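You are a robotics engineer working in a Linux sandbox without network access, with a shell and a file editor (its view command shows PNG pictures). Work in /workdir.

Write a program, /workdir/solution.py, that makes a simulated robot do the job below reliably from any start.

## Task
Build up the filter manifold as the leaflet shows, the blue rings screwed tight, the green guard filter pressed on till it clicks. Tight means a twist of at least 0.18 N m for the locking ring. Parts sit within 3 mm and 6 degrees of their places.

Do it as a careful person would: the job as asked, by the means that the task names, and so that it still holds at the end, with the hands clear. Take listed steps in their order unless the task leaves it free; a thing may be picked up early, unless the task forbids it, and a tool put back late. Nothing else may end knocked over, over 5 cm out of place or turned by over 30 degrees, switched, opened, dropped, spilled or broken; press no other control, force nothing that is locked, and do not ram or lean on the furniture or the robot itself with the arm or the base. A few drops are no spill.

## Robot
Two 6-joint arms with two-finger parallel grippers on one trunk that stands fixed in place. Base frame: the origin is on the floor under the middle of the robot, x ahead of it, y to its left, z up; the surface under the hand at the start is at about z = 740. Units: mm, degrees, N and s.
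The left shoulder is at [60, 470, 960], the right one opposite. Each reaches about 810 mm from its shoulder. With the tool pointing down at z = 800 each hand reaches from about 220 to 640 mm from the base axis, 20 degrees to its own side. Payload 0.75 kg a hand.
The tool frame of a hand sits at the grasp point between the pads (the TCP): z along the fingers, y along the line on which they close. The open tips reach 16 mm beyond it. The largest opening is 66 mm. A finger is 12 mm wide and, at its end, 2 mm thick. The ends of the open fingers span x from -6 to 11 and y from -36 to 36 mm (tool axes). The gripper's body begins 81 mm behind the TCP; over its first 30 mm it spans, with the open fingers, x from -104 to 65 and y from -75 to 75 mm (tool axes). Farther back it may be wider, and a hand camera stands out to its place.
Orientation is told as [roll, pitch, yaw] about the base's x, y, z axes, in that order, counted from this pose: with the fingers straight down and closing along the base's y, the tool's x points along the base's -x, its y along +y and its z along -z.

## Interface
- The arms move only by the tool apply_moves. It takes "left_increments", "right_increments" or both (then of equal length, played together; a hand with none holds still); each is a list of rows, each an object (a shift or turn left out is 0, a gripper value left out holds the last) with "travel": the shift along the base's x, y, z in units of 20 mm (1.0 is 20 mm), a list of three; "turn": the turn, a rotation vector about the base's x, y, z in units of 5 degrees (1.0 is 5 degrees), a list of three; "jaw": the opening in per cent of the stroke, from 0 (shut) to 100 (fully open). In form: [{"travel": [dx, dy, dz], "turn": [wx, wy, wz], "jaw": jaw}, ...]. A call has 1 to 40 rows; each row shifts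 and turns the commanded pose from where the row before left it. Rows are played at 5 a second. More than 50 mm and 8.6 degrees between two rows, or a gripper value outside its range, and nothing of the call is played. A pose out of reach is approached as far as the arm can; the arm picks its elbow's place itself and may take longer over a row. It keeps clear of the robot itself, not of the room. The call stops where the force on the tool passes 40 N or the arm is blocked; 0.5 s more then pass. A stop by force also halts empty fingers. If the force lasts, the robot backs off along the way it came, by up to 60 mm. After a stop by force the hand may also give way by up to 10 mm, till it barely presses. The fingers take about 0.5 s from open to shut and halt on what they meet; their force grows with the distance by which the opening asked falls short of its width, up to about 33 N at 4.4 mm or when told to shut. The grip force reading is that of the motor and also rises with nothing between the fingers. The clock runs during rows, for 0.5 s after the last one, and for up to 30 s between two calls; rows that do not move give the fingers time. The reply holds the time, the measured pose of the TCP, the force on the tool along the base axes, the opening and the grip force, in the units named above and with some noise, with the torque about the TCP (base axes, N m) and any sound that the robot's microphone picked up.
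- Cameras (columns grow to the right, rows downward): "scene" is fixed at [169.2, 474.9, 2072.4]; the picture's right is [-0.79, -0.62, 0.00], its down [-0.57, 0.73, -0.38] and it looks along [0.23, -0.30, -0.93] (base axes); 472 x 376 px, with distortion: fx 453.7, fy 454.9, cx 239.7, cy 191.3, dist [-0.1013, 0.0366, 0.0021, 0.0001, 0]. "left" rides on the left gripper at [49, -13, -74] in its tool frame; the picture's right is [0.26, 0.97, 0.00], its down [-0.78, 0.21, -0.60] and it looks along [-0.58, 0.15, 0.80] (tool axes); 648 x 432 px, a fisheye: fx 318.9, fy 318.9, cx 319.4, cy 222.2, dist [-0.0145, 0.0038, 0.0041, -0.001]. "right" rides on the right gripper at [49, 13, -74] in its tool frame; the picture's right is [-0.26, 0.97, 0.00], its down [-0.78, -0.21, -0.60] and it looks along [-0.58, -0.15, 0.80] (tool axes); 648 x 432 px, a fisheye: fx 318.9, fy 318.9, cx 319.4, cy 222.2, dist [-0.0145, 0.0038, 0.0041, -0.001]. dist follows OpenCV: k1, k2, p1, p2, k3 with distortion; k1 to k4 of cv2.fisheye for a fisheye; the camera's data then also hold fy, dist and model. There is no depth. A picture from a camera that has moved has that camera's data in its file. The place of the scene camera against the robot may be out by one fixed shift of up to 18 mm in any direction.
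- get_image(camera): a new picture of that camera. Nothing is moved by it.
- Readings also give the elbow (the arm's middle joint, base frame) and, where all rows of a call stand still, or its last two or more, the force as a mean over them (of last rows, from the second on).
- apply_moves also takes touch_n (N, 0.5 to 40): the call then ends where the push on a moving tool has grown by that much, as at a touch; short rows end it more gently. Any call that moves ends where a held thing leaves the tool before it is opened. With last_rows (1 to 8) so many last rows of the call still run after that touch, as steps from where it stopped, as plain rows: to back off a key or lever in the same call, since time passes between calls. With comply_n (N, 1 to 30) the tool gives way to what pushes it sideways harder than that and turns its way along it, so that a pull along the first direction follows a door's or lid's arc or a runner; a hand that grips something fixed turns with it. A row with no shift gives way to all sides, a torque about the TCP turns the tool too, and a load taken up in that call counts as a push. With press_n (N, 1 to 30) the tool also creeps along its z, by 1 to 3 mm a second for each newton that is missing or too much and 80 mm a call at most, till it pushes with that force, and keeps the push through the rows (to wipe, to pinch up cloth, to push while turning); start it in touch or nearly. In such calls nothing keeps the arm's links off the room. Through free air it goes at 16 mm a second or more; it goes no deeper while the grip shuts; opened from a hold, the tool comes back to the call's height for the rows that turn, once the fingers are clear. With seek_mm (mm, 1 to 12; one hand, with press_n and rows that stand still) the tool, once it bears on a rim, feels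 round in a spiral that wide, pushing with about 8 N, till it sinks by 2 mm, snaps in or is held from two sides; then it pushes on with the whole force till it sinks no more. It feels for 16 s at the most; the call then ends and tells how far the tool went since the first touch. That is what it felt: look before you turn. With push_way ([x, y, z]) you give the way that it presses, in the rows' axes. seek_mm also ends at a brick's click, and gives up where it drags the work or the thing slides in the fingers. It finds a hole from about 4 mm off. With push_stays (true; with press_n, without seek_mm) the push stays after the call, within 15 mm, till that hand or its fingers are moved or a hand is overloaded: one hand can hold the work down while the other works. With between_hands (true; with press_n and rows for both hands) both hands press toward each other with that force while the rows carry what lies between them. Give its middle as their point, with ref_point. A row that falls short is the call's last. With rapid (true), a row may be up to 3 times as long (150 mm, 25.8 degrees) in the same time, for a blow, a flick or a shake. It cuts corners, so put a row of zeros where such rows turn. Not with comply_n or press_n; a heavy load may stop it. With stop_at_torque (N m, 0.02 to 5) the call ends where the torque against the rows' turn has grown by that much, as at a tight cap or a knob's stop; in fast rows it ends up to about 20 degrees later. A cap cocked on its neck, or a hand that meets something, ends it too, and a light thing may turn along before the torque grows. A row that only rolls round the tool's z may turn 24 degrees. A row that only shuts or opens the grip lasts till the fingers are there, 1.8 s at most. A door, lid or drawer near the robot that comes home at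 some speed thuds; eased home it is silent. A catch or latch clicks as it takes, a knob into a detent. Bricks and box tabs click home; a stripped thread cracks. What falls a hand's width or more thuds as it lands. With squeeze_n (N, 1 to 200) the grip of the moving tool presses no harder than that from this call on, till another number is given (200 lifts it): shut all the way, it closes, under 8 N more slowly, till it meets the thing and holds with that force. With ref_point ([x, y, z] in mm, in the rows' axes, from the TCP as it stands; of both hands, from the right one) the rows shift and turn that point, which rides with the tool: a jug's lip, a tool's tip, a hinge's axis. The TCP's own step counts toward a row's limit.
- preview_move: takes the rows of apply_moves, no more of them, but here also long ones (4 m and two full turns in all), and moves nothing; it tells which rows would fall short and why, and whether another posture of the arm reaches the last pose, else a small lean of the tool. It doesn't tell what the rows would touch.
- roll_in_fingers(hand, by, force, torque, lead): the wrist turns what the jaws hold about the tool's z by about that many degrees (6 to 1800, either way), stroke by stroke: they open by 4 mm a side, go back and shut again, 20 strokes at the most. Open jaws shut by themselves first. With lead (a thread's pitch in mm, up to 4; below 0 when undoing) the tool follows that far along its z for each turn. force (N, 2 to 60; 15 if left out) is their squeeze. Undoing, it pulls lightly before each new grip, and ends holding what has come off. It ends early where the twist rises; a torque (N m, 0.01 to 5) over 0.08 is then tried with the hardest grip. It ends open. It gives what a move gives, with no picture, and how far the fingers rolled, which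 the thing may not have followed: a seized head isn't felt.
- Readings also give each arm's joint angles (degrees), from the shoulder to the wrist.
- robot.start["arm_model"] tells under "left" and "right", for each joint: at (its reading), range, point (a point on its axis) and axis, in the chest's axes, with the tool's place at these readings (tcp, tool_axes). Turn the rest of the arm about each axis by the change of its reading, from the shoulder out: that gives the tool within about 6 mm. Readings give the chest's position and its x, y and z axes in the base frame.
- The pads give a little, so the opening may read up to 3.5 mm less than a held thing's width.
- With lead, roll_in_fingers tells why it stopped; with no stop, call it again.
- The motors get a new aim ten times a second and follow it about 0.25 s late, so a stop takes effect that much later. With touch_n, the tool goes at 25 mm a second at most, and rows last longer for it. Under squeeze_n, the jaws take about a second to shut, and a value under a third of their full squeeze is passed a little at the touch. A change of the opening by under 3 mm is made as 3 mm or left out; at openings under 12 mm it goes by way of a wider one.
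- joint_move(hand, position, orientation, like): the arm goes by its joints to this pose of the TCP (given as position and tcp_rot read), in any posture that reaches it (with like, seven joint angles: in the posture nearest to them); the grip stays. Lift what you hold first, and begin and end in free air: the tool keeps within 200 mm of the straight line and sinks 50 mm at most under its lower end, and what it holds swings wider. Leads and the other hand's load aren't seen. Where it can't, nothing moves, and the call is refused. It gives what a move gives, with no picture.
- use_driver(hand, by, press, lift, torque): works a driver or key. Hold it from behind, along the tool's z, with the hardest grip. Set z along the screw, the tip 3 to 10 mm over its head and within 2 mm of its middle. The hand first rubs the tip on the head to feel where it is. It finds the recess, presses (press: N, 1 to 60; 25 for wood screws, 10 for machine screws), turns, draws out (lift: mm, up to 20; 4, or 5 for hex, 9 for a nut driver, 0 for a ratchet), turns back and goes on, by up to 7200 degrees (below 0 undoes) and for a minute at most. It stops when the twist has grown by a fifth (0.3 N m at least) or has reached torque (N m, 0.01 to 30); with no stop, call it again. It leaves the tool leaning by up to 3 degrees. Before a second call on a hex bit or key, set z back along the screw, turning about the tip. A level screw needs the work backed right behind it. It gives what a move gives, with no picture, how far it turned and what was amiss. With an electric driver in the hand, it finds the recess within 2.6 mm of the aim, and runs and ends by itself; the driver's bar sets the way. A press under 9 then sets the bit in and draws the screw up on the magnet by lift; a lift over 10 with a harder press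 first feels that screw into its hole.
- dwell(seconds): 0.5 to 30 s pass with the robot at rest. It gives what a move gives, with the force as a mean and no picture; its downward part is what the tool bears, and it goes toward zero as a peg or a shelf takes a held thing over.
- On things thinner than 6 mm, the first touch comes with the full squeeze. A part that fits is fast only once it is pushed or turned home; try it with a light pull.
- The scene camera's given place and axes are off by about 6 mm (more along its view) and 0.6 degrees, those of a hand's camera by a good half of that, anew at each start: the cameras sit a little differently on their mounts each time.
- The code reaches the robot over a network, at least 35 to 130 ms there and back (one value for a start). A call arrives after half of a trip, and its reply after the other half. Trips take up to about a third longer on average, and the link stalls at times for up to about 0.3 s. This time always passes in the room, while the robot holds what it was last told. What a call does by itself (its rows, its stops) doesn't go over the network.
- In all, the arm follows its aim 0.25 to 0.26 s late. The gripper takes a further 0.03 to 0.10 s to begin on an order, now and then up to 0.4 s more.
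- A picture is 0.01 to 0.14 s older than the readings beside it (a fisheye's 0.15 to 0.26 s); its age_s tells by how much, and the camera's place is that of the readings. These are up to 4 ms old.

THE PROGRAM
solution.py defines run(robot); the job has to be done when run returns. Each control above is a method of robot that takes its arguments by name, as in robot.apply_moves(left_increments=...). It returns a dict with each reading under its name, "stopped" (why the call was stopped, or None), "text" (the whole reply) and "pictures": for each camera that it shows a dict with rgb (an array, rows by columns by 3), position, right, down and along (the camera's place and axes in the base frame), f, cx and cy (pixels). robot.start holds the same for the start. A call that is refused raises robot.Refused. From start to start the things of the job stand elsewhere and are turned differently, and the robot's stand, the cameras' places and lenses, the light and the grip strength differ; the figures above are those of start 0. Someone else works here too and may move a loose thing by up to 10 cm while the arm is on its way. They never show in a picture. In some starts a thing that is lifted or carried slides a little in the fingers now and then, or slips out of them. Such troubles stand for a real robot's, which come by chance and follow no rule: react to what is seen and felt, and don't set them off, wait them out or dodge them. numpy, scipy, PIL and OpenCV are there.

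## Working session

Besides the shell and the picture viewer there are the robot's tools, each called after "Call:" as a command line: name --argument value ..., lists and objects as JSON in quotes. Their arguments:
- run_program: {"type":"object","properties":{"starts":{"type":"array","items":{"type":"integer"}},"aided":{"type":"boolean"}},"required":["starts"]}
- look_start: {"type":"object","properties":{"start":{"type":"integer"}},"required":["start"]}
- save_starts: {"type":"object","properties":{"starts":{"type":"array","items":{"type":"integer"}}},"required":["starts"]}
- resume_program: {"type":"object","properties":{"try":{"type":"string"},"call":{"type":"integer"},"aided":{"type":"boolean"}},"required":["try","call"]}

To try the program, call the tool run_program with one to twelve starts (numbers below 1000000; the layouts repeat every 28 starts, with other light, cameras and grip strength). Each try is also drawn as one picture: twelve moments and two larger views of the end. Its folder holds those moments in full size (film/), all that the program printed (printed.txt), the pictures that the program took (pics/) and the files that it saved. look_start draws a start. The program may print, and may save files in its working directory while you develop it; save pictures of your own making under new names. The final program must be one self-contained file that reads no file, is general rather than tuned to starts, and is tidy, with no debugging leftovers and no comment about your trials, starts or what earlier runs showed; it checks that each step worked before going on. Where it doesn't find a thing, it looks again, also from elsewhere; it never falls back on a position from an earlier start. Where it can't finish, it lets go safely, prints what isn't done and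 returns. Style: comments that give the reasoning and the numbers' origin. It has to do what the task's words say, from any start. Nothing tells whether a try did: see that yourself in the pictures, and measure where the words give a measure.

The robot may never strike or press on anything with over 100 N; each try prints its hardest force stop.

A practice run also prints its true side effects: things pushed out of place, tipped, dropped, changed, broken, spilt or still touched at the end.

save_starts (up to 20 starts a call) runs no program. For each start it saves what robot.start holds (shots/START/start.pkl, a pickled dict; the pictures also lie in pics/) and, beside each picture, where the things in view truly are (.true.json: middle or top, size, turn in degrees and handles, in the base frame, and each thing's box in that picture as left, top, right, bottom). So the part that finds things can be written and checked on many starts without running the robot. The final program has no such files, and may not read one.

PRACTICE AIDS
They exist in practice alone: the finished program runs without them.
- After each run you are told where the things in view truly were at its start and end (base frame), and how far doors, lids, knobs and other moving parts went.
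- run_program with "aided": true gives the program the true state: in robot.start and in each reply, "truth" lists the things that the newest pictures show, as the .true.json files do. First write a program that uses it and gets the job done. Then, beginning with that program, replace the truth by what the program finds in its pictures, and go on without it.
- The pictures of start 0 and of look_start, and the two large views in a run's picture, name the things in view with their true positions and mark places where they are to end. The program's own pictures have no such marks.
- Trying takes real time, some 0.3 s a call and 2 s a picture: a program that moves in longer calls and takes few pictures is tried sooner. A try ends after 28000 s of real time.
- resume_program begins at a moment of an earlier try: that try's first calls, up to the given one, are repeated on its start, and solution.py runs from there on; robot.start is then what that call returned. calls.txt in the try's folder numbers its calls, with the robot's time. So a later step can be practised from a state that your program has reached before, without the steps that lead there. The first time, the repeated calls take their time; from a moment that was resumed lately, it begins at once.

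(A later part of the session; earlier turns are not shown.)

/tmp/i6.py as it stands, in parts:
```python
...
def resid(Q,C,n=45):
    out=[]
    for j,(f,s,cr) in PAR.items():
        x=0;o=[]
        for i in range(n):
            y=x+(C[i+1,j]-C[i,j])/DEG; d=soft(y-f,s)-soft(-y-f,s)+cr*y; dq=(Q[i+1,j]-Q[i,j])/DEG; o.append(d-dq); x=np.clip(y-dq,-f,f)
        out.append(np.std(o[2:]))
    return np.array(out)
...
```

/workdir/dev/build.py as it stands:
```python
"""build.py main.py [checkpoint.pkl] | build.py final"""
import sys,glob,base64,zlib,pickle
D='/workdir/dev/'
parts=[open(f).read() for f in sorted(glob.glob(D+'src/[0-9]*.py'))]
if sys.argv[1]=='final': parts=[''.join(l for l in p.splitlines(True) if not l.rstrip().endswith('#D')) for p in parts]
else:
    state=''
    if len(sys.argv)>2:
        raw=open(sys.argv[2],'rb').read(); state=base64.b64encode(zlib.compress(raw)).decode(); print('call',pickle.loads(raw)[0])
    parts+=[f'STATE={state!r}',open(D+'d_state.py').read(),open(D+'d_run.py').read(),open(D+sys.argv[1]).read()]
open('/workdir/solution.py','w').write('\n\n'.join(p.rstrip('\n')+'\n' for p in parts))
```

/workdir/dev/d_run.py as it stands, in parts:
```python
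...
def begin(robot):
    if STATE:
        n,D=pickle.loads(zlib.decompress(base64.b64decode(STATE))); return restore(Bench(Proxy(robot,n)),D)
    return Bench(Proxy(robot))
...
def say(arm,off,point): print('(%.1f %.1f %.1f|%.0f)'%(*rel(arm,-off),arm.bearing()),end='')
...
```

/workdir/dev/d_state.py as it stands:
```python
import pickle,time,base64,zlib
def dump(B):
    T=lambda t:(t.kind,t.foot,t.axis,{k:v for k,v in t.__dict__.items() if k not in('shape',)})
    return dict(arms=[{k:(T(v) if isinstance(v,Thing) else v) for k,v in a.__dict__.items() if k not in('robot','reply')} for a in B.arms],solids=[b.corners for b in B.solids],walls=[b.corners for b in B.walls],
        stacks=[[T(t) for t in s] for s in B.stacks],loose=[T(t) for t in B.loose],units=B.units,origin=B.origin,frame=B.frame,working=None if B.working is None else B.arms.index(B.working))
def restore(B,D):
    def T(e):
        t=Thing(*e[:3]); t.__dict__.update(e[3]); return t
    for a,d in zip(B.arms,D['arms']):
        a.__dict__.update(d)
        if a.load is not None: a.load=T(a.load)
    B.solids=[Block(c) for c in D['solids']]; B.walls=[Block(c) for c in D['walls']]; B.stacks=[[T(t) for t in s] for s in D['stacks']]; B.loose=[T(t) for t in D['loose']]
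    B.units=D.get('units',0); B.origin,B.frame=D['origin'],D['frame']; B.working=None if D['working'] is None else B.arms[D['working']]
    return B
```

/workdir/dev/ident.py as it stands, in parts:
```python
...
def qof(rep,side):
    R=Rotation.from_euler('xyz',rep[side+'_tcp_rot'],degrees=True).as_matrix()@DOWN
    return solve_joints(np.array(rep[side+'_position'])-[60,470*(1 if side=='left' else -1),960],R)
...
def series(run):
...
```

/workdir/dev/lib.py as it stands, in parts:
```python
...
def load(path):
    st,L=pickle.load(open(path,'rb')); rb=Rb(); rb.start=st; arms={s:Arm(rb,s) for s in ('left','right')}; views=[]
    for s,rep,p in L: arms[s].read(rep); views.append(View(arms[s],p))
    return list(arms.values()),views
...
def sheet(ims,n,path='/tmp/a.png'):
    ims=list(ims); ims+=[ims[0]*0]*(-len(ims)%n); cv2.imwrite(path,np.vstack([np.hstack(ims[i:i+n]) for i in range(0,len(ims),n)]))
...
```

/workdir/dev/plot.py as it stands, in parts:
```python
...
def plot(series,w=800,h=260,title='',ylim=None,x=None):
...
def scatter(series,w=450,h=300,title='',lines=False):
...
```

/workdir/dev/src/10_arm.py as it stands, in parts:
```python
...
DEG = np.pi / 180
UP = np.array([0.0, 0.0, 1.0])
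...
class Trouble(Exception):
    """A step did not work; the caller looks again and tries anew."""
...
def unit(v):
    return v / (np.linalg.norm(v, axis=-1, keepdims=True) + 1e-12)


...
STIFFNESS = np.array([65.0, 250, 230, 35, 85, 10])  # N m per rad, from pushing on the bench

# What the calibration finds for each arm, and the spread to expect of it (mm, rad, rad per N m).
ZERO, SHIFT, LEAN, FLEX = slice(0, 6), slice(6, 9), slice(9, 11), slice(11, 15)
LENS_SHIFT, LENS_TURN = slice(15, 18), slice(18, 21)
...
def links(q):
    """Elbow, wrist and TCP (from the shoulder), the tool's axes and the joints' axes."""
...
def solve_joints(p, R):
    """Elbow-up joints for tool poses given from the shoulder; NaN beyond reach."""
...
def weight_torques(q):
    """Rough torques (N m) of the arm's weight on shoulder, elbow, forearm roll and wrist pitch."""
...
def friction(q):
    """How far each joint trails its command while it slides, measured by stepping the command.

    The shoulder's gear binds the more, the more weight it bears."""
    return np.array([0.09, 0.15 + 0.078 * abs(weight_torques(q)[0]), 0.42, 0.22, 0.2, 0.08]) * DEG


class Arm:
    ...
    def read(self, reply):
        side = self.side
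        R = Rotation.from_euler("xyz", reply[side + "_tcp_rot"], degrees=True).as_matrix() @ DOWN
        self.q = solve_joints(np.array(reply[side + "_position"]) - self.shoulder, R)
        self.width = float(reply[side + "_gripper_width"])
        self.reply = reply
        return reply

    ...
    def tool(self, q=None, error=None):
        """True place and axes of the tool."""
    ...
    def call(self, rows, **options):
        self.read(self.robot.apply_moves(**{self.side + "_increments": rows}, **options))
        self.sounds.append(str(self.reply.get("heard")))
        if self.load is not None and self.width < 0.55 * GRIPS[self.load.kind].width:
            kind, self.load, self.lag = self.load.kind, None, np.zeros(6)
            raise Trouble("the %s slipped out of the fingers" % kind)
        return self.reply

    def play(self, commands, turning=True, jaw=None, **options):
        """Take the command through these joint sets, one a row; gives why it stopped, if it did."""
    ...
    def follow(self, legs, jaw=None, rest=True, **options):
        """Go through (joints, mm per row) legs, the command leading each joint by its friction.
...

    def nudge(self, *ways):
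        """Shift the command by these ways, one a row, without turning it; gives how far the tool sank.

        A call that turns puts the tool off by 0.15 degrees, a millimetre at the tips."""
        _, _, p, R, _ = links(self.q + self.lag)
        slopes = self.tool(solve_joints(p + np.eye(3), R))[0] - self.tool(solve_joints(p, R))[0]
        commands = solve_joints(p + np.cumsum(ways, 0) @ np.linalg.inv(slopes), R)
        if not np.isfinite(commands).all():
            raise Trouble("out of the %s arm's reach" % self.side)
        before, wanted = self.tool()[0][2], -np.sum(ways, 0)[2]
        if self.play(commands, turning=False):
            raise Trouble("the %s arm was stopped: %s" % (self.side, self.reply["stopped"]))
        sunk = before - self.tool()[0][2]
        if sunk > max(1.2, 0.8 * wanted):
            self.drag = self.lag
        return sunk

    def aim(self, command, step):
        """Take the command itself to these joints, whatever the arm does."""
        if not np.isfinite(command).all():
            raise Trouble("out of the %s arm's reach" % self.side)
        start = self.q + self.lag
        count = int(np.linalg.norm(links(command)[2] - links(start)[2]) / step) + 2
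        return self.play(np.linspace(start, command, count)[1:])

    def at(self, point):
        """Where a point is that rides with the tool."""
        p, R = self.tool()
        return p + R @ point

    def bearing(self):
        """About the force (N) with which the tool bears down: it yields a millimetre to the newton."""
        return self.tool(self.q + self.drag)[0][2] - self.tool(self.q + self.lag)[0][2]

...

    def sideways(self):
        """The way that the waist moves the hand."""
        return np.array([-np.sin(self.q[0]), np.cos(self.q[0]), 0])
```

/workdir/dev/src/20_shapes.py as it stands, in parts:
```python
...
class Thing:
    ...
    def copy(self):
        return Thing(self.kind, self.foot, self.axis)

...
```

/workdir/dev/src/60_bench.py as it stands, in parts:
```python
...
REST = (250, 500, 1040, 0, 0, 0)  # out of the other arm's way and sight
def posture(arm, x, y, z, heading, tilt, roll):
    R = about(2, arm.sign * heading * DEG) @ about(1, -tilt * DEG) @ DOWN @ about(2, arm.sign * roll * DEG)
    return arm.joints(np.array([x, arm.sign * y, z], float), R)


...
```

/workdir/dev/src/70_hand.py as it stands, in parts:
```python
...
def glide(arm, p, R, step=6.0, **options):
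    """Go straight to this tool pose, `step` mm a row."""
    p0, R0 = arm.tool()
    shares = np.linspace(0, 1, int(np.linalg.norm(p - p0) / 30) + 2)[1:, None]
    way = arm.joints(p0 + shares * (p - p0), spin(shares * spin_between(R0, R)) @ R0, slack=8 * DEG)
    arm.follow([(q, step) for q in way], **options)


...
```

```bash
cd /workdir; cat > /tmp/i7.py <<'E'
exec(open('/workdir/dev/ident.py').read())
from plot import *
S=series('035_start36')+series('035_start33'); ims=[]
def sim(par,j,Q,C,T,W):
    K,fs,fk,s,g,off,ww,creep,h=par; sc=(W/9)**ww; fs*=sc; fk*=sc; off*=sc; x=np.clip((T[0,j]-off)/K,-fs,fs); out=[]; Y=[]
    for i in range(len(Q)-1):
        y=x+(C[i+1,j]-C[i,j])/DEG; d=(y-fk*np.sign(y))/(1+np.exp(-(abs(y)-fs)/abs(s)))+creep*y; out.append(d); Y.append(y/sc)
        dq=(Q[i+1,j]-Q[i,j])/DEG; x=y-dq; x+=h*(np.clip(x,-fs,fs)-x); x=x+g*((T[i+1,j]-off)/K-x)
    return np.array(out),np.array(Y)
RES={}
for j,p0 in ((0,[1,.2,.1,.05,.1,0,0,0,.5]),(1,[2.7,.9,.7,.1,.3,-.5,1,0,.5]),(2,[2,.6,.4,.1,.3,0,0,0,.5]),(4,[1,.25,.2,.05,.3,0,0,0,.5])):
    def f(p,a=0,b=45):
        p=p.copy()
        if j!=1: p[6]=0
        return np.concatenate([(sim(p,j,Q,C,T,abs(weight_torques(Q[0])[0]))[0]-np.diff(Q[:,j])/DEG)[a:b] for _,Q,C,T,N,t in S])
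    r=least_squares(lambda p:np.r_[f(p),0.05*(p-p0)],p0,loss='soft_l1',f_scale=.15); e=f(r.x); n=np.concatenate([s[4][1:46] for s in S]); print(j,r.x,'rms %.3f turn %.3f  N1 %.3f N3 %.3f'%(e.std(),f(r.x,45,70).std(),e[n==1].std(),e[n==3].std()))
    RES[j]=f(r.x,0,70).reshape(len(S),70); p=r.x.copy(); p[6]*=j==1
    ims.append(scatter([(np.clip(sim(p,j,Q,C,T,abs(weight_torques(Q[0])[0]))[1][:45],-2,2),np.clip(np.diff(Q[:46,j])/DEG,-1.5,1.5)) for _,Q,C,T,N,t in S],w=800,h=450,title=f'j{j} dq vs y'))
    print('  autocorr',np.corrcoef(RES[j][:,:44].ravel(),RES[j][:,1:45].ravel())[0,1], 'by series',RES[j][:,:45].std(1))
sheet(ims,2)
E
OMP_NUM_THREADS=1 python3 /tmp/i7.py
```

```text
0 [ 2.53  0.22  0.25  0.06  0.   -0.08 -0.    0.27  1.1 ] rms 0.051 turn 0.067  N1 0.051 N3 0.051
  autocorr 0.13900791817724725 by series [0.04 0.05 0.04 0.05 0.06 0.06 0.06 0.05]
1 [ 2.46  0.87  0.93  0.    0.09 -0.5   0.76  0.04  0.39] rms 0.074 turn 0.091  N1 0.071 N3 0.078
  autocorr 0.02352783779026245 by series [0.07 0.07 0.07 0.06 0.1  0.05 0.09 0.08]
2 [ 1.95  0.52  0.43  0.04  0.18 -0.3   0.    0.01  0.66] rms 0.179 turn 0.257  N1 0.179 N3 0.178
  autocorr 0.15687184807816587 by series [0.18 0.11 0.23 0.16 0.2  0.11 0.21 0.17]
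4 [ 1.19  0.17  0.15  0.    0.41  0.01  0.   -0.02  0.29] rms 0.119 turn 0.214  N1 0.116 N3 0.123
  autocorr 0.01822121683431499 by series [0.13 0.08 0.15 0.1  0.12 0.08 0.15 0.1 ]/tmp/i7.py:7: RuntimeWarning: overflow encountered in exp
  y=x+(C[i+1,j]-C[i,j])/DEG; d=(y-fk*np.sign(y))/(1+np.exp(-(abs(y)-fs)/abs(s)))+creep*y; out.append(d); Y.append(y/sc)
```

View /tmp/a.png

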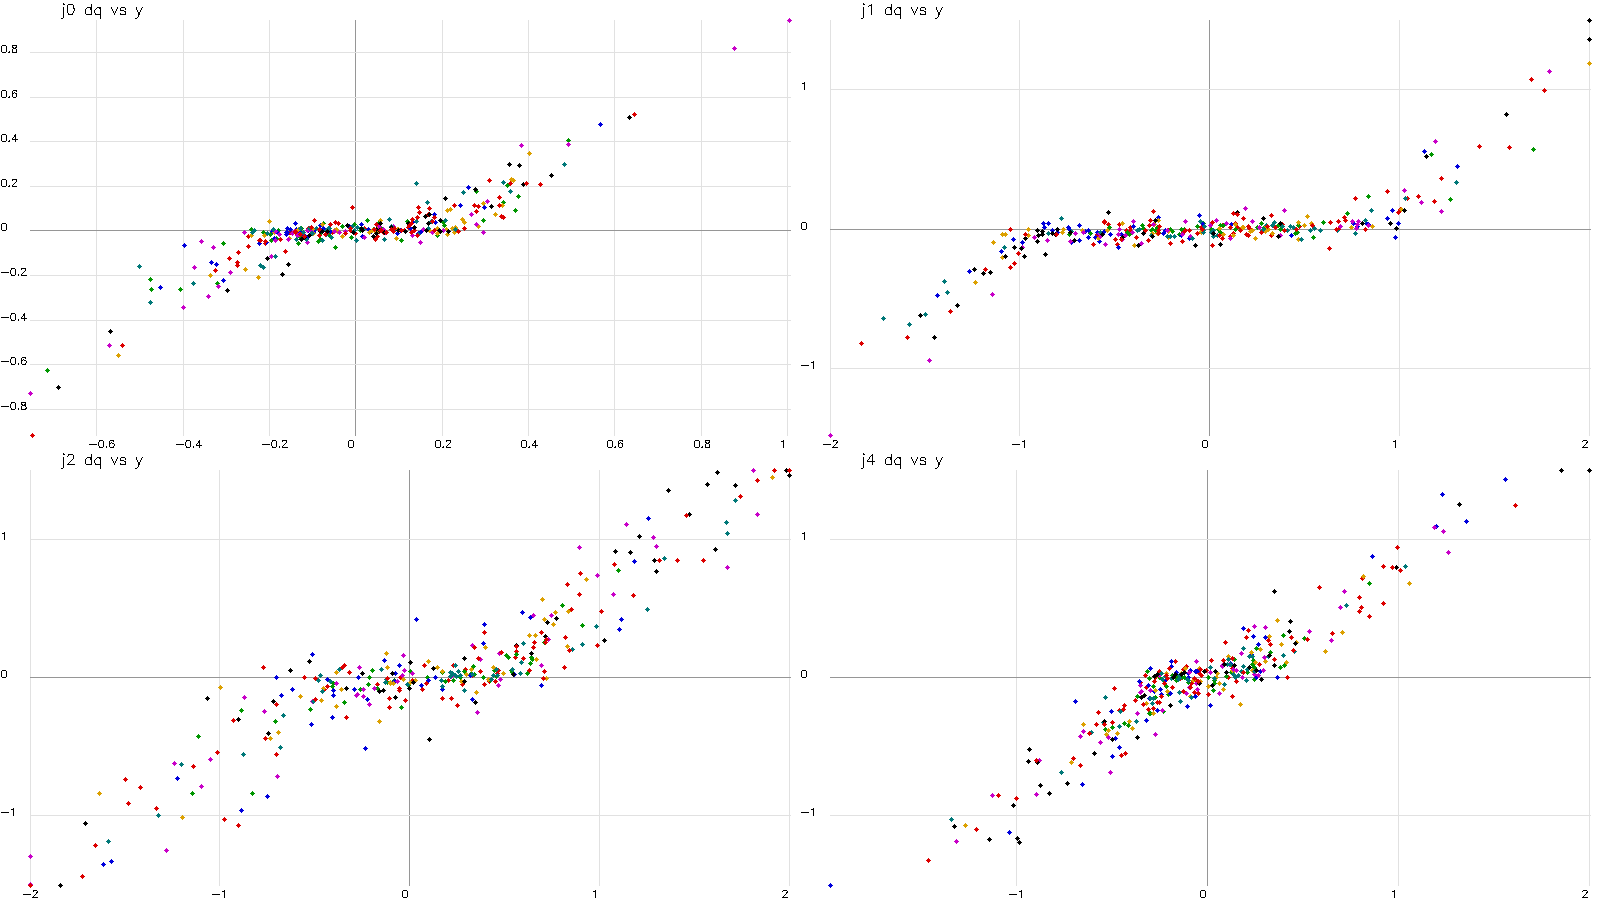

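```bash
cd /workdir; python3 - <<'E'
s=open('dev/src/10_arm.py').read()
a=s.index('    def nudge(self'); b=s.index('    def aim(self')
s=s[:a]+'''    def nudge(self, point, way, force=0.0):
        """Move a point that rides with the tool by a small way, and bear down on it with this force.

        A joint only slides once its command is more than its friction away, and till then the
        others move the tool astray. So the shift of the command is chosen by what all the joints
        will make of it. It is not turned: that would put the tool off by 0.15 degrees."""
        levers, band, was = self.levers(point), friction(self.q), self.q
        _, _, p, R, _ = links(self.q + self.lag)
        per_mm = solve_joints(p + np.eye(3), R) - solve_joints(p, R)
        if not np.isfinite(per_mm).all():
            raise Trouble("out of the %s arm's reach" % self.side)
        slack = self.lag - self.yielding(self.q, point, force)
        best = (way @ per_mm - slack)[:3]
        for size in (2.4, 0.6, 0.15):
            shifts = (best + size * DEG * CUBE) @ np.linalg.inv(per_mm[:, :3])
            pull = slack + shifts @ per_mm
            slides = pull - 0.96 * np.clip(pull, -band, band)  # within its friction a joint creeps by 4 %
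            costs = (((slides @ levers - way) * (1, 1, 0.6)) ** 2).sum(1) + 0.003 * (shifts ** 2).sum(1)
            choice = costs.argmin()
            best = shifts[choice] @ per_mm[:, :3]
        count = int(np.linalg.norm(shifts[choice]) / 12) + 1
        commands = solve_joints(p + np.linspace(0, shifts[choice], count + 1)[1:], R)
        if not np.isfinite(commands).all() or self.play(commands, turning=False):
            raise Trouble("the %s arm was stopped or is at the end of its reach" % self.side)
        # Where the tool is free, the joints that have slid are known to trail by just their friction.
        felt = self.felt()
        if self.bearing() < 2:
            edge = np.where(np.abs(self.q - was) > 0.2 * DEG, np.sign(self.q - was) * band,
                            np.clip(self.lag, -band, band))
            self.lag = 0.4 * self.lag + 0.6 * edge
        self.lag += TRUST_FELT * (felt - self.lag)

'''+s[b:]
a=s.index('    def bearing(self'); b=s.index('    def sideways(self')
s=s[:a]+'''    def levers(self, point):
        """How far such a point moves (mm) per radian of each joint."""
        p, R = self.tool(self.q + np.eye(7, 6, -1) * 1e-4)
        places = p + R @ point
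        return (places[1:] - places[0]) / 1e-4

    def torques(self):
        """The joints' torques (N m) beyond the arm's weight, worked back from the force reading."""
        elbow, wrist, _, _, axes = links(self.q)
        arms = np.cross(axes, wrist - np.outer((0, 0, 1), elbow)[[0, 1, 2, 2, 2, 2]]) * np.arange(6)[:, None].__lt__(3)
        torques = -arms @ self.reply[self.side + "_contact_force"] / 1000 - axes @ self.reply[self.side + "_ft_torque"]
        return torques - IDLE_TORQUE * abs(weight_torques(self.q)[0])

    def felt(self):
        """How far each command is ahead of its joint, going by the torques."""
        torques, band = self.torques(), friction(self.q)
        rubbing = np.clip(torques / (FRICTION_SHOWN * STIFFNESS), -band, band)
        return rubbing + torques / STIFFNESS - FRICTION_SHOWN * rubbing

    def bearing(self):
        """About the force (N) with which the tool bears down: the shoulder's torque beyond its friction."""
        beyond = self.torques()[1] - FRICTION_SHOWN * STIFFNESS[1] * friction(self.q)[1]
        return -1000 * beyond / self.levers(np.zeros(3))[1, 2]

    def yielding(self, q, point, force):
        """How far the joints give way when such a point bears down with this force."""
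        p, R = self.tool(q + np.eye(7, 6, -1) * 1e-4)
        heights = (p + R @ point)[:, 2]
        return force * (heights[0] - heights[1:]) / 1e-4 / 1000 / STIFFNESS

'''+s[b:]
s=s.replace('''
# What the calibration finds''','''FRICTION_SHOWN = 0.55  # the share of a joint's friction that shows in the force reading
IDLE_TORQUE = np.array([0, -0.06, -0.03, 0, 0, 0])  # what it shows at rest, per N m on the shoulder
TRUST_FELT = np.array([0, 0.2, 0.2, 0, 0.3, 0])  # for the other joints it is too noisy
CUBE = np.array(list(itertools.product(np.linspace(-1, 1, 13), repeat=3)))

# What the calibration finds''')
s=s.replace("np.array([0.09, 0.15 + 0.078 * abs(weight_torques(q)[0]), 0.42, 0.22, 0.2, 0.08])","np.array([0.16, 0.15 + 0.078 * abs(weight_torques(q)[0]), 0.47, 0.14, 0.19, 0.15])")
s=s.replace("""        arms = np.cross(axes, wrist - np.outer((0, 0, 1), elbow)[[0, 1, 2, 2, 2, 2]]) * np.arange(6)[:, None].__lt__(3)
""","""        arms = np.cross(axes, wrist - np.array([0 * elbow, 0 * elbow, elbow, wrist, wrist, wrist]))
""")
open('dev/src/10_arm.py','w').write(s)
E
cat > dev/t_id.py <<'E'
def run(robot):
    B=begin(robot); rng=np.random.default_rng(int(robot.start['left_position'][0]*10))
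    L,Rr=B.arms; Rr.follow([(posture(Rr,*REST),45)]); P=np.array([3,0,55.])
    try:
      for arm,poses in ((L,[(390,0,930,-50,7,0),(390,195,920,-30,0,60),(540,45,930,-40,25,0)]),(Rr,[(440,60,930,-40,10,-40)])):
        for pose in poses:
            q=posture(arm,*pose)
            if not np.isfinite(q).all(): print('skip',pose); continue
            arm.follow([(q,40)]); p,R=arm.tool(q); print('POSE',pose)
            for k in range(7):
                glide(arm,p,R,10); goal=p+R@P-UP*30+rng.normal(size=3)*2
                glide(arm,goal+UP*9-R@P,R,5,rest=False)
                for n in range(10):
                    off=goal-arm.at(P); say(arm,off,P); ok=np.linalg.norm(off[:2])<.7
                    if ok and off[2]>-1.5: break
                    arm.nudge(P,np.r_[.85*off[:2],.75*off[2] if ok else .7*(off[2]+1.5)])
                print(' >',end='')
                for n in (4,8):
                    goal=goal-UP*n; off=goal-arm.at(P); arm.nudge(P,off*(.7,.7,1)); say(arm,goal-arm.at(P),P)
                print()
        arm.follow([(posture(arm,*REST),45)])
    finally:
        pickle.dump(B.robot.log,open('calls.pkl','wb'))
    print(' '*2500)
E
python3 dev/build.py t_id.py
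```

```text
(no output)
```

Call:
run_program --starts '[36]'

```text
start 36: the program crashed; ended at 205 s after 191 calls; force stops 0; side effects: none; picture: runs/036_start36/film.png
truly, at the start (base frame, mm): rubber bung middle [443.0, 118.0, 754.0], turned 135.0 degrees; filter head middle [650.0, 291.0, 773.0], turned 32.0 degrees; frit disc middle [264.0, 165.0, 757.0], turned -90.0 degrees; filter funnel middle [452.0, -289.0, 771.0], turned -91.0 degrees; funnel lid middle [330.0, -142.0, 752.0], turned 168.0 degrees; rubber bung middle [641.0, 342.0, 754.0], turned 31.0 degrees; filter head middle [413.0, 334.0, 773.0], turned -127.0 degrees; frit disc middle [264.0, 95.0, 757.0], turned -90.0 degrees; filter funnel middle [359.0, -258.0, 771.0], turned 20.0 degrees; funnel lid middle [261.0, -61.0, 752.0], turned 35.0 degrees; rubber bung middle [469.0, 16.0, 754.0], turned -139.0 degrees; filter head middle [541.0, 4.0, 773.0], turned 162.0 degrees; frit disc middle [265.0, 25.0, 757.0], turned -90.0 degrees; filter funnel middle [489.0, -173.0, 771.0], turned -157.0 degrees; funnel lid middle [275.0, -327.0, 752.0], turned 113.0 degrees; locking ring middle [285.0, 375.0, 748.0], turned 56.0 degrees
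truly, at the end (base frame, mm): rubber bung middle [443.0, 118.0, 754.0], turned 135.0 degrees; filter head middle [650.0, 291.0, 773.0], turned 32.0 degrees; frit disc middle [264.0, 165.0, 757.0], turned -90.0 degrees; filter funnel middle [452.0, -289.0, 771.0], turned -91.0 degrees; funnel lid middle [330.0, -142.0, 752.0], turned 168.0 degrees; rubber bung middle [641.0, 342.0, 754.0], turned 31.0 degrees; filter head middle [413.0, 334.0, 773.0], turned -127.0 degrees; frit disc middle [264.0, 95.0, 757.0], turned -90.0 degrees; filter funnel middle [359.0, -258.0, 771.0], turned 20.0 degrees; funnel lid middle [261.0, -61.0, 752.0], turned 35.0 degrees; rubber bung middle [469.0, 16.0, 754.0], turned -139.0 degrees; filter head middle [541.0, 4.0, 773.0], turned 162.0 degrees; frit disc middle [265.0, 25.0, 757.0], turned -90.0 degrees; filter funnel middle [489.0, -173.0, 771.0], turned -157.0 degrees; funnel lid middle [275.0, -327.0, 752.0], turned 113.0 degrees; locking ring middle [285.0, 375.0, 748.0], turned 56.0 degrees
.1 0.5|-0)(0.6 1.1 1.5|-2)(0.4 0.8 1.6|-4)(0.3 0.7 1.8|-4)(0.4 0.3 1.9|-4)(0.3 -0.4 1.3|-4) >(-0.2 -0.2 -0.1|-1)(0.8 -0.3 0.4|0)
POSE (540, 45, 930, -40, 25, 0)
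(-0.5 0.6 9.7|0)(-0.7 -0.0 4.2|-0)(-1.5 -0.1 -1.6|-2)(0.6 -0.2 2.8|-0)(1.6 -0.3 1.0|1)(1.8 -0.2 3.7|-1)(0.7 -0.1 3.3|-4)(-0.6 0.0 1.2|-4) >(-0.5 -0.2 0.2|-4)(-1.8 -0.7 -2.0|-3)
(-2.5 1.6 7.9|-7)(0.7 4.0 6.8|-4)(0.3 1.2 3.9|-4)(-0.7 0.3 0.4|-5)(-0.6 -0.0 -0.6|-4) >(-0.5 -0.1 -0.7|-3)(1.4 0.1 4.4|0)
(-1.6 0.8 -1.2|0)(-1.3 1.3 -7.3|-2)(-0.7 0.2 -1.9|-0)(0.3 -0.6 0.6|-0) >(1.1 -0.3 1.6|-1)(-0.8 -0.3 -2.0|-3)
(0.7 -1.0 14.4|-8)(0.3 -1.0 5.9|-6)(-1.0 -0.8 1.0|-8)(-1.0 -0.0 0.9|-6)(-0.5 0.2 0.0|-7) >(-1.4 -0.1 -1.2|-6)(-0.6 0.2 1.0|-4)
(-1.4 -0.5 3.1|-0)(0.5 -0.1 4.2|0)(1.9 -0.0 3.2|-0)(1.0 0.1 3.4|-1)(0.4 -0.0 3.2|-4)(-0.4 -0.0 -0.4|-3) >(-0.4 0.1 -0.1|-3)(-1.4 -0.1 -2.6|-4)
(-2.7 0.7 5.9|-5)(-0.6 0.6 3.0|-3)(-0.0 0.6 2.6|-1)(1.3 0.7 5.7|-1)(-0.0 0.5 2.0|-3)(0.4 0.4 1.9|-2)(0.1 0.3 -0.1|-2) >(-0.5 0.1 -0.1|-3)(0.4 0.2 0.6|-0)
(-3.2 -1.1 0.3|1)(-0.8 0.1 0.9|1)(1.3 1.3 2.2|-0)(1.8 1.5 3.1|-1)(-0.7 0.9 0.3|-5)(-0.7 0.9 0.4|-3)(-0.7 0.2 0.5|-1)(-0.0 0.1 -0.9|-2) >(-1.1 0.1 -2.3|-4)(1.6 -0.0 3.2|0)
Traceback (most recent call last):
  File "solution.py", line 2184, in run
    arm.follow([(posture(arm,*REST),45)])
    ~~~~~~~~~~^^^^^^^^^^^^^^^^^^^^^^^^^^^
  File "solution.py", line 232, in follow
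    stopped = self.play(commands + [commands[-1]] * (1 + rest) + [start] * rest, jaw=jaw, **options)
  File "solution.py", line 211, in play
    stopped = self.call(rows[first:first + 40], **options)["stopped"]
              ~~~~~~~~~^^^^^^^^^^^^^^^^^^^^^^^^^^^^^^^^^^^
  File "solution.py", line 194, in call
    self.read(self.robot.apply_moves(**{self.side + "_increments": rows}, **options))
              ~~~~~~~~~~~~~~~~~~~~~~^^^^^^^^^^^^^^^^^^^^^^^^^^^^^^^^^^^^^^^^^^^^^^^^
  File "solution.py", line 2133, in g
    rep=f(**kw); s.n+=1; s.t=rep.get('time',s.t); s.log.append((s.n,k,kw,{a:b for a,b in rep.items() if a not in('pictures','text')})); return rep
Refused: row 1 steps farther than a row can; nothing moved
```

```bash
cd /workdir; cat runs/036_start36/printed.txt | sed 's/  *$//'
```

```text
POSE (390, 0, 930, -50, 7, 0)
(-1.4 0.1 4.0|-8)(0.5 -0.2 3.7|-6)(-1.3 0.5 0.2|-8)(1.5 0.8 4.1|-3)(1.5 0.8 4.3|-6)(-0.0 0.6 2.1|-7)(-1.9 -0.2 -2.2|-6)(-0.4 -0.2 0.1|-5) >(-0.5 -0.3 -0.5|-6)(-0.7 -0.3 -0.0|-4)
(-1.3 -0.0 5.0|-8)(0.3 -0.0 3.1|-6)(-1.3 -0.1 -1.0|-7)(0.7 0.1 1.7|-3)(0.6 0.1 3.2|-4)(0.9 0.1 2.4|-5)(2.1 -0.1 5.9|-3)(1.2 -0.0 4.3|-6)(-0.5 0.1 2.0|-6)(-2.0 0.0 -2.5|-7) >(-0.9 -0.0 -1.0|-6)(-0.6 0.1 0.8|-4)
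(-3.2 -0.3 5.0|-8)(-0.9 -0.3 2.2|-6)(0.3 -0.3 2.3|-4)(0.8 -0.1 2.1|-4)(0.6 0.1 2.9|-2)(1.3 0.1 3.0|-3)(0.9 0.1 2.4|-4)(0.8 0.1 2.4|-4)(0.8 -0.5 2.4|-4)(-2.4 -0.3 -1.7|-7) >(-0.4 -0.1 -0.1|-4)(-0.8 -0.0 0.0|-3)
(-1.1 1.3 3.5|-1)(0.8 1.1 0.2|-0)(-0.5 -0.2 0.2|-3) >(0.5 -0.1 1.1|-2)(-0.3 0.1 -0.2|-1)
(-3.0 0.6 0.6|0)(0.0 -0.1 0.6|0) >(1.0 -0.0 0.5|-0)(-0.2 -0.0 0.4|-3)
(-1.8 -0.2 6.3|-2)(1.9 -0.3 7.2|-1)(-0.0 -0.1 1.0|-4) >(-2.4 0.1 -2.8|-5)(0.6 -0.0 4.1|1)
(-3.5 -0.2 -0.4|-1)(-1.3 -0.3 -1.6|1)(1.2 -0.4 2.0|1)(1.5 -0.4 3.0|-0)(1.4 -0.3 2.8|-3)(0.6 0.9 3.7|-1)(0.6 0.9 3.7|-2)(0.6 0.4 2.4|-3)(0.5 0.1 2.3|-3)(-0.6 -0.1 0.0|-4) >(0.3 0.1 1.9|-4)(0.1 -0.1 0.6|-1)
POSE (390, 195, 920, -30, 0, 60)
(-2.1 -0.8 12.8|0)(-0.1 -0.2 4.6|-1)(-0.3 0.0 0.9|-0) >(1.0 0.2 0.6|-1)(-0.4 0.1 -0.6|0)
(-1.9 0.3 8.2|-0)(1.0 -0.3 4.7|0)(-0.1 -0.6 2.7|-2)(1.3 0.0 1.9|0)(0.6 0.1 0.8|-0) >(1.2 0.0 -0.4|-1)(-1.4 -0.2 -0.5|-2)
(-3.4 -1.2 9.4|-0)(0.6 -0.1 4.6|-0)(1.0 0.0 0.9|-0)(-0.4 -0.1 0.8|-1) >(-0.4 0.1 -0.1|0)(-0.2 -0.2 -0.1|-0)
(-1.8 -0.0 7.5|-0)(-0.0 0.0 3.9|-1)(0.8 -0.1 2.0|0)(-0.6 0.0 1.1|-5) >(-2.7 -0.1 -1.2|-4)(-1.1 -0.1 1.8|-0)
(-1.8 -0.5 7.4|1)(0.9 -0.4 4.2|-0)(0.7 -0.1 2.6|-0)(-0.4 0.0 0.9|-4) >(0.4 0.0 2.4|-1)(-0.8 0.3 -0.3|1)
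(-2.3 -0.4 8.0|-1)(1.2 -0.4 3.7|-1)(-0.3 -0.4 1.5|-3)(-0.6 -0.3 0.1|-3) >(0.5 -0.3 2.0|-0)(-1.0 -0.1 -0.3|-0)
(-3.1 -0.9 7.5|-2)(0.0 -0.2 2.6|-0)(-0.1 1.1 0.5|-0)(0.6 1.1 1.5|-2)(0.4 0.8 1.6|-4)(0.3 0.7 1.8|-4)(0.4 0.3 1.9|-4)(0.3 -0.4 1.3|-4) >(-0.2 -0.2 -0.1|-1)(0.8 -0.3 0.4|0)
POSE (540, 45, 930, -40, 25, 0)
(-0.5 0.6 9.7|0)(-0.7 -0.0 4.2|-0)(-1.5 -0.1 -1.6|-2)(0.6 -0.2 2.8|-0)(1.6 -0.3 1.0|1)(1.8 -0.2 3.7|-1)(0.7 -0.1 3.3|-4)(-0.6 0.0 1.2|-4) >(-0.5 -0.2 0.2|-4)(-1.8 -0.7 -2.0|-3)
(-2.5 1.6 7.9|-7)(0.7 4.0 6.8|-4)(0.3 1.2 3.9|-4)(-0.7 0.3 0.4|-5)(-0.6 -0.0 -0.6|-4) >(-0.5 -0.1 -0.7|-3)(1.4 0.1 4.4|0)
(-1.6 0.8 -1.2|0)(-1.3 1.3 -7.3|-2)(-0.7 0.2 -1.9|-0)(0.3 -0.6 0.6|-0) >(1.1 -0.3 1.6|-1)(-0.8 -0.3 -2.0|-3)
(0.7 -1.0 14.4|-8)(0.3 -1.0 5.9|-6)(-1.0 -0.8 1.0|-8)(-1.0 -0.0 0.9|-6)(-0.5 0.2 0.0|-7) >(-1.4 -0.1 -1.2|-6)(-0.6 0.2 1.0|-4)
(-1.4 -0.5 3.1|-0)(0.5 -0.1 4.2|0)(1.9 -0.0 3.2|-0)(1.0 0.1 3.4|-1)(0.4 -0.0 3.2|-4)(-0.4 -0.0 -0.4|-3) >(-0.4 0.1 -0.1|-3)(-1.4 -0.1 -2.6|-4)
(-2.7 0.7 5.9|-5)(-0.6 0.6 3.0|-3)(-0.0 0.6 2.6|-1)(1.3 0.7 5.7|-1)(-0.0 0.5 2.0|-3)(0.4 0.4 1.9|-2)(0.1 0.3 -0.1|-2) >(-0.5 0.1 -0.1|-3)(0.4 0.2 0.6|-0)
(-3.2 -1.1 0.3|1)(-0.8 0.1 0.9|1)(1.3 1.3 2.2|-0)(1.8 1.5 3.1|-1)(-0.7 0.9 0.3|-5)(-0.7 0.9 0.4|-3)(-0.7 0.2 0.5|-1)(-0.0 0.1 -0.9|-2) >(-1.1 0.1 -2.3|-4)(1.6 -0.0 3.2|0)
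Traceback (most recent call last):
  File "solution.py", line 2184, in run
    arm.follow([(posture(arm,*REST),45)])
    ~~~~~~~~~~^^^^^^^^^^^^^^^^^^^^^^^^^^^
  File "solution.py", line 232, in follow
    stopped = self.play(commands + [commands[-1]] * (1 + rest) + [start] * rest, jaw=jaw, **options)
  File "solution.py", line 211, in play
    stopped = self.call(rows[first:first + 40], **options)["stopped"]
              ~~~~~~~~~^^^^^^^^^^^^^^^^^^^^^^^^^^^^^^^^^^^
  File "solution.py", line 194, in call
    self.read(self.robot.apply_moves(**{self.side + "_increments": rows}, **options))
              ~~~~~~~~~~~~~~~~~~~~~~^^^^^^^^^^^^^^^^^^^^^^^^^^^^^^^^^^^^^^^^^^^^^^^^
  File "solution.py", line 2133, in g
    rep=f(**kw); s.n+=1; s.t=rep.get('time',s.t); s.log.append((s.n,k,kw,{a:b for a,b in rep.items() if a not in('pictures','text')})); return rep
Refused: row 1 steps farther than a row can; nothing moved
```

```bash
cd /workdir; cat > /tmp/i9.py <<'E'
exec(open('/tmp/i6.py').read().split('np.set_printoptions')[0])
w=1/np.array([.055,.09,.19,.13,.07])
for g in (0.001,.2,.4,.5,.6,.8,1,1.2,1.5,2):
    r=[]
    for _,Q,C,T,N,t in S:
        _,_,p,R,_=links(C[:46]); d=np.round(np.diff(p,axis=0)/g)*g; P=np.vstack([p[:1],p[0]+np.cumsum(d,0)])
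        r.append(resid(Q,solve_joints(P,R)))
    print(g,np.sqrt((np.array(r)**2).mean(0))*w)
# estimate true command steps from the torque readings
KP=np.array([0,2.45,1.95,0,1.1,0])
rows=[]
for _,Q,C,T,N,t in S:
    _,_,p,R,_=links(C[:46]); per=(solve_joints(p[0]+np.eye(3),R[0])-solve_joints(p[0],R[0]))/DEG
    rad=np.array([np.cos(Q[0,0]),np.sin(Q[0,0]),0]); M=np.array([rad@per,per[2]])[:,[1,2,4]]
    est=(np.diff(Q[:46],axis=0)/DEG)[:,[1,2,4]]+np.diff(T[:46],axis=0)[:,[1,2,4]]/KP[[1,2,4]]
    err=est-(np.diff(C[:46],axis=0)/DEG)[:,[1,2,4]]
    u,s,vt=np.linalg.svd(err); print(s/np.sqrt(45),vt[0],'radial',unit(M[0]),np.linalg.norm(M[0]).round(2),'ac',np.corrcoef(u[:-1,0],u[1:,0])[0,1].round(2),np.corrcoef(u[:-2,0],u[2:,0])[0,1].round(2))
E
OMP_NUM_THREADS=1 python3 /tmp/i9.py
```

```text
0.001 [0.96 1.08 0.99 1.05 1.05]
0.2 [0.97 1.15 0.99 1.04 1.05]
0.4 [0.98 1.18 1.02 1.09 1.07]
0.5 [1.02 1.17 1.12 1.06 1.08]
0.6 [1.03 1.27 1.15 1.11 1.1 ]
0.8 [1.14 1.18 1.26 1.15 1.12]
1 [1.25 1.46 1.33 1.24 1.2 ]
1.2 [1.22 1.53 1.42 1.33 1.14]
1.5 [1.41 1.8  1.66 1.33 1.28]
2 [1.66 1.76 1.68 1.5  1.46]
[0.38 0.22 0.08] [-0.48  0.76 -0.44] radial [ 0.44 -0.82  0.38] 0.64 ac -0.21 -0.15
[0.26 0.14 0.08] [-0.13  0.92 -0.37] radial [ 0.51 -0.81  0.3 ] 0.33 ac -0.36 -0.1
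[0.41 0.23 0.07] [ 0.41 -0.79  0.45] radial [ 0.43 -0.82  0.38] 0.69 ac -0.49 -0.04
[0.29 0.17 0.08] [ 0.39 -0.78  0.49] radial [ 0.45 -0.81  0.36] 0.5 ac -0.16 -0.06
[0.3  0.2  0.08] [ 0.03 -0.91  0.42] radial [ 0.44 -0.82  0.37] 0.62 ac -0.39 0.03
[0.23 0.18 0.08] [-0.2  -0.89  0.41] radial [ 0.51 -0.81  0.29] 0.34 ac -0.22 -0.31
[0.35 0.22 0.08] [ 0.47 -0.78  0.42] radial [ 0.43 -0.82  0.38] 0.67 ac -0.4 -0.15
[0.3  0.16 0.08] [ 0.05  0.95 -0.32] radial [ 0.45 -0.82  0.36] 0.51 ac -0.31 -0.16
```

```bash
cd /workdir; cat > dev/t_id.py <<'E'
def run(robot):
    B=begin(robot)
    L,Rr=B.arms; arm=L
    try:
        arm.follow([(posture(arm,400,-10,930,-50,7,0),40)])
        for way,turn,n in (((-.2,0,0),None,35),((0,.2,0),None,35),((0,0,-.3),None,30),((0,0,0),(0,0,.08),30),((0,0,0),(.06,.04,0),30)):
            row={'travel':[x/20 for x in way]}
            if turn: row['turn']=[x/5 for x in turn]
            arm.call([{k:[10*x for x in v] for k,v in row.items()}]*(3 if way[2]==0 else 6)); B.robot.log.append((0,'mark',{},{}))
            for k in range(n): arm.call([row])
    finally:
        pickle.dump(B.robot.log,open('calls.pkl','wb'))
    print(arm.reply['text'])
E
python3 dev/build.py t_id.py; cat > /tmp/i10.py <<'E'
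exec(open('/workdir/dev/ident.py').read())
from plot import *
log=pickle.load(open(sys.argv[1]+'/calls.pkl','rb')); marks=[i for i,e in enumerate(log) if e[1]=='mark']+[len(log)+1]; ims=[]
for a,b in zip(marks,marks[1:]):
    Q=np.array([qof(e[3],'left') for e in [log[a-1]]+log[a+1:b-1]])/DEG; Q-=Q[0]
    ims.append(plot(list(Q.T),w=900,h=330,title=str(log[a+1][2])))
sheet(ims,2)
E
```

```text
(no output)
```

Call:
run_program --starts '[36]'

```text
start 36: the program ran to its end; ended at 130 s after 166 calls; force stops 0; side effects: none; picture: runs/037_start36/film.png
truly, at the start (base frame, mm): rubber bung middle [443.0, 118.0, 754.0], turned 135.0 degrees; filter head middle [650.0, 291.0, 773.0], turned 32.0 degrees; frit disc middle [264.0, 165.0, 757.0], turned -90.0 degrees; filter funnel middle [452.0, -289.0, 771.0], turned -91.0 degrees; funnel lid middle [330.0, -142.0, 752.0], turned 168.0 degrees; rubber bung middle [641.0, 342.0, 754.0], turned 31.0 degrees; filter head middle [413.0, 334.0, 773.0], turned -127.0 degrees; frit disc middle [264.0, 95.0, 757.0], turned -90.0 degrees; filter funnel middle [359.0, -258.0, 771.0], turned 20.0 degrees; funnel lid middle [261.0, -61.0, 752.0], turned 35.0 degrees; rubber bung middle [469.0, 16.0, 754.0], turned -139.0 degrees; filter head middle [541.0, 4.0, 773.0], turned 162.0 degrees; frit disc middle [265.0, 25.0, 757.0], turned -90.0 degrees; filter funnel middle [489.0, -173.0, 771.0], turned -157.0 degrees; funnel lid middle [275.0, -327.0, 752.0], turned 113.0 degrees; locking ring middle [285.0, 375.0, 748.0], turned 56.0 degrees
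truly, at the end (base frame, mm): rubber bung middle [443.0, 118.0, 754.0], turned 135.0 degrees; filter head middle [650.0, 291.0, 773.0], turned 32.0 degrees; frit disc middle [264.0, 165.0, 757.0], turned -90.0 degrees; filter funnel middle [452.0, -289.0, 771.0], turned -91.0 degrees; funnel lid middle [330.0, -142.0, 752.0], turned 168.0 degrees; rubber bung middle [641.0, 342.0, 754.0], turned 31.0 degrees; filter head middle [413.0, 334.0, 773.0], turned -127.0 degrees; frit disc middle [264.0, 95.0, 757.0], turned -90.0 degrees; filter funnel middle [359.0, -258.0, 771.0], turned 20.0 degrees; funnel lid middle [261.0, -61.0, 752.0], turned 35.0 degrees; rubber bung middle [469.0, 16.0, 754.0], turned -139.0 degrees; filter head middle [541.0, 4.0, 773.0], turned 162.0 degrees; frit disc middle [265.0, 25.0, 757.0], turned -90.0 degrees; filter funnel middle [489.0, -173.0, 771.0], turned -157.0 degrees; funnel lid middle [275.0, -327.0, 752.0], turned 113.0 degrees; locking ring middle [285.0, 375.0, 748.0], turned 56.0 degrees
time: 130.0
left_position: [386.5, 4.7, 900.5]
left_tcp_rot: [0.2, -2.5, -45.4]
left_contact_force: [-8.6, 11.8, -1.7]
left_ft_torque: [-0.13, -0.06, 0.0]
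left_gripper_width: 66.1
left_gripper_force: 0.2
left_joint angles: [55.2, 47.2, 0.0, 46.6, -0.6, 83.8, 9.8]
left_elbow: [209.1, 256.1, 1120.1]
right_position: [279.2, -74.2, 1060.4]
right_tcp_rot: [-1.1, 0.5, 0.2]
right_contact_force: [0.7, -0.3, 0.0]
right_ft_torque: [0.02, -0.03, 0.0]
right_gripper_width: 66.1
right_gripper_force: 0.0
right_joint angles: [61.1, 20.1, 0.0, 62.4, 0.0, 98.6, 60.8]
right_elbow: [136.9, -331.0, 1221.0]
left joints allow a turn about the tool's z of: [180.0, -160.0]
chest position: [-0.1, 0.2, 960.2]
chest axes: [[1.0, 0.0, 0.0], [0.0, 1.0, 0.0], [0.0, 0.0, 1.0]]
```

```bash
cd /workdir; OMP_NUM_THREADS=1 python3 /tmp/i10.py runs/037_start36
```

```text
(no output)
```

View /tmp/a.png

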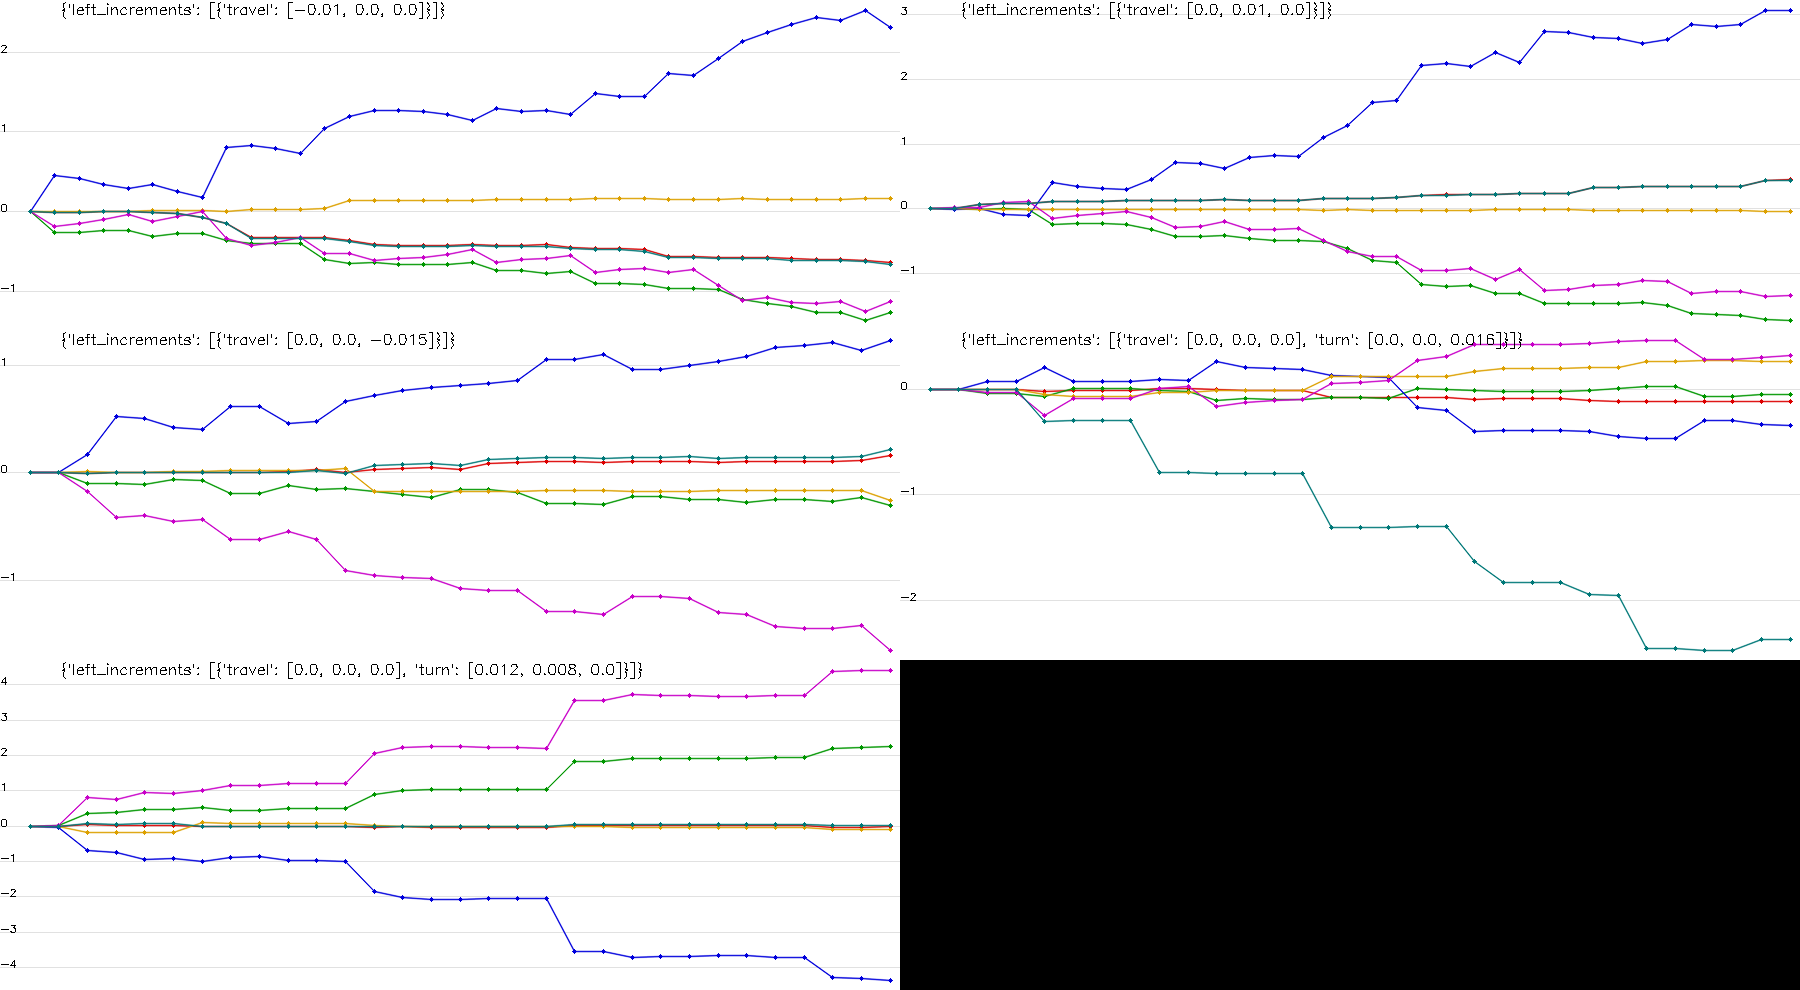

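```bash
cd /workdir; cat > dev/t_id.py <<'E'
def run(robot):
    B=begin(robot)
    L,Rr=B.arms; arm=L
    try:
        arm.follow([(posture(arm,400,-10,930,-50,7,0),40)])
        z=links(arm.q+arm.lag)[3][:,2]
        for way,turn,n,mode in (((-.2,0,0),None,24,2),((0,.2,0),None,24,1),((0,0,-.3),None,24,2),((0,0,0),(.06,.04,0),24,2),((0,-.2,0),None,24,3),((0,0,-.3),None,24,1)):
            row={'travel':[x/20 for x in way]}
            if turn: row['turn']=[x/5 for x in turn]
            arm.call([{k:[10*x for x in v] for k,v in row.items()}]*(3 if way[2]==0 else 6)); B.robot.log.append((0,'mark',{},{}))
            for k in range(n):
                z=links(arm.q)[3][:,2]; w=lambda a:{'turn':(z*a/5).tolist()}
                arm.call([row,w(1.5),w(-1.5)] if mode==2 else [{**row,**w(1.5*(-1)**k)}] if mode==1 else [row,w(1.5*(-1)**k)])
    finally:
        pickle.dump(B.robot.log,open('calls.pkl','wb'))
E
python3 dev/build.py t_id.py
```

```text
(no output)
```

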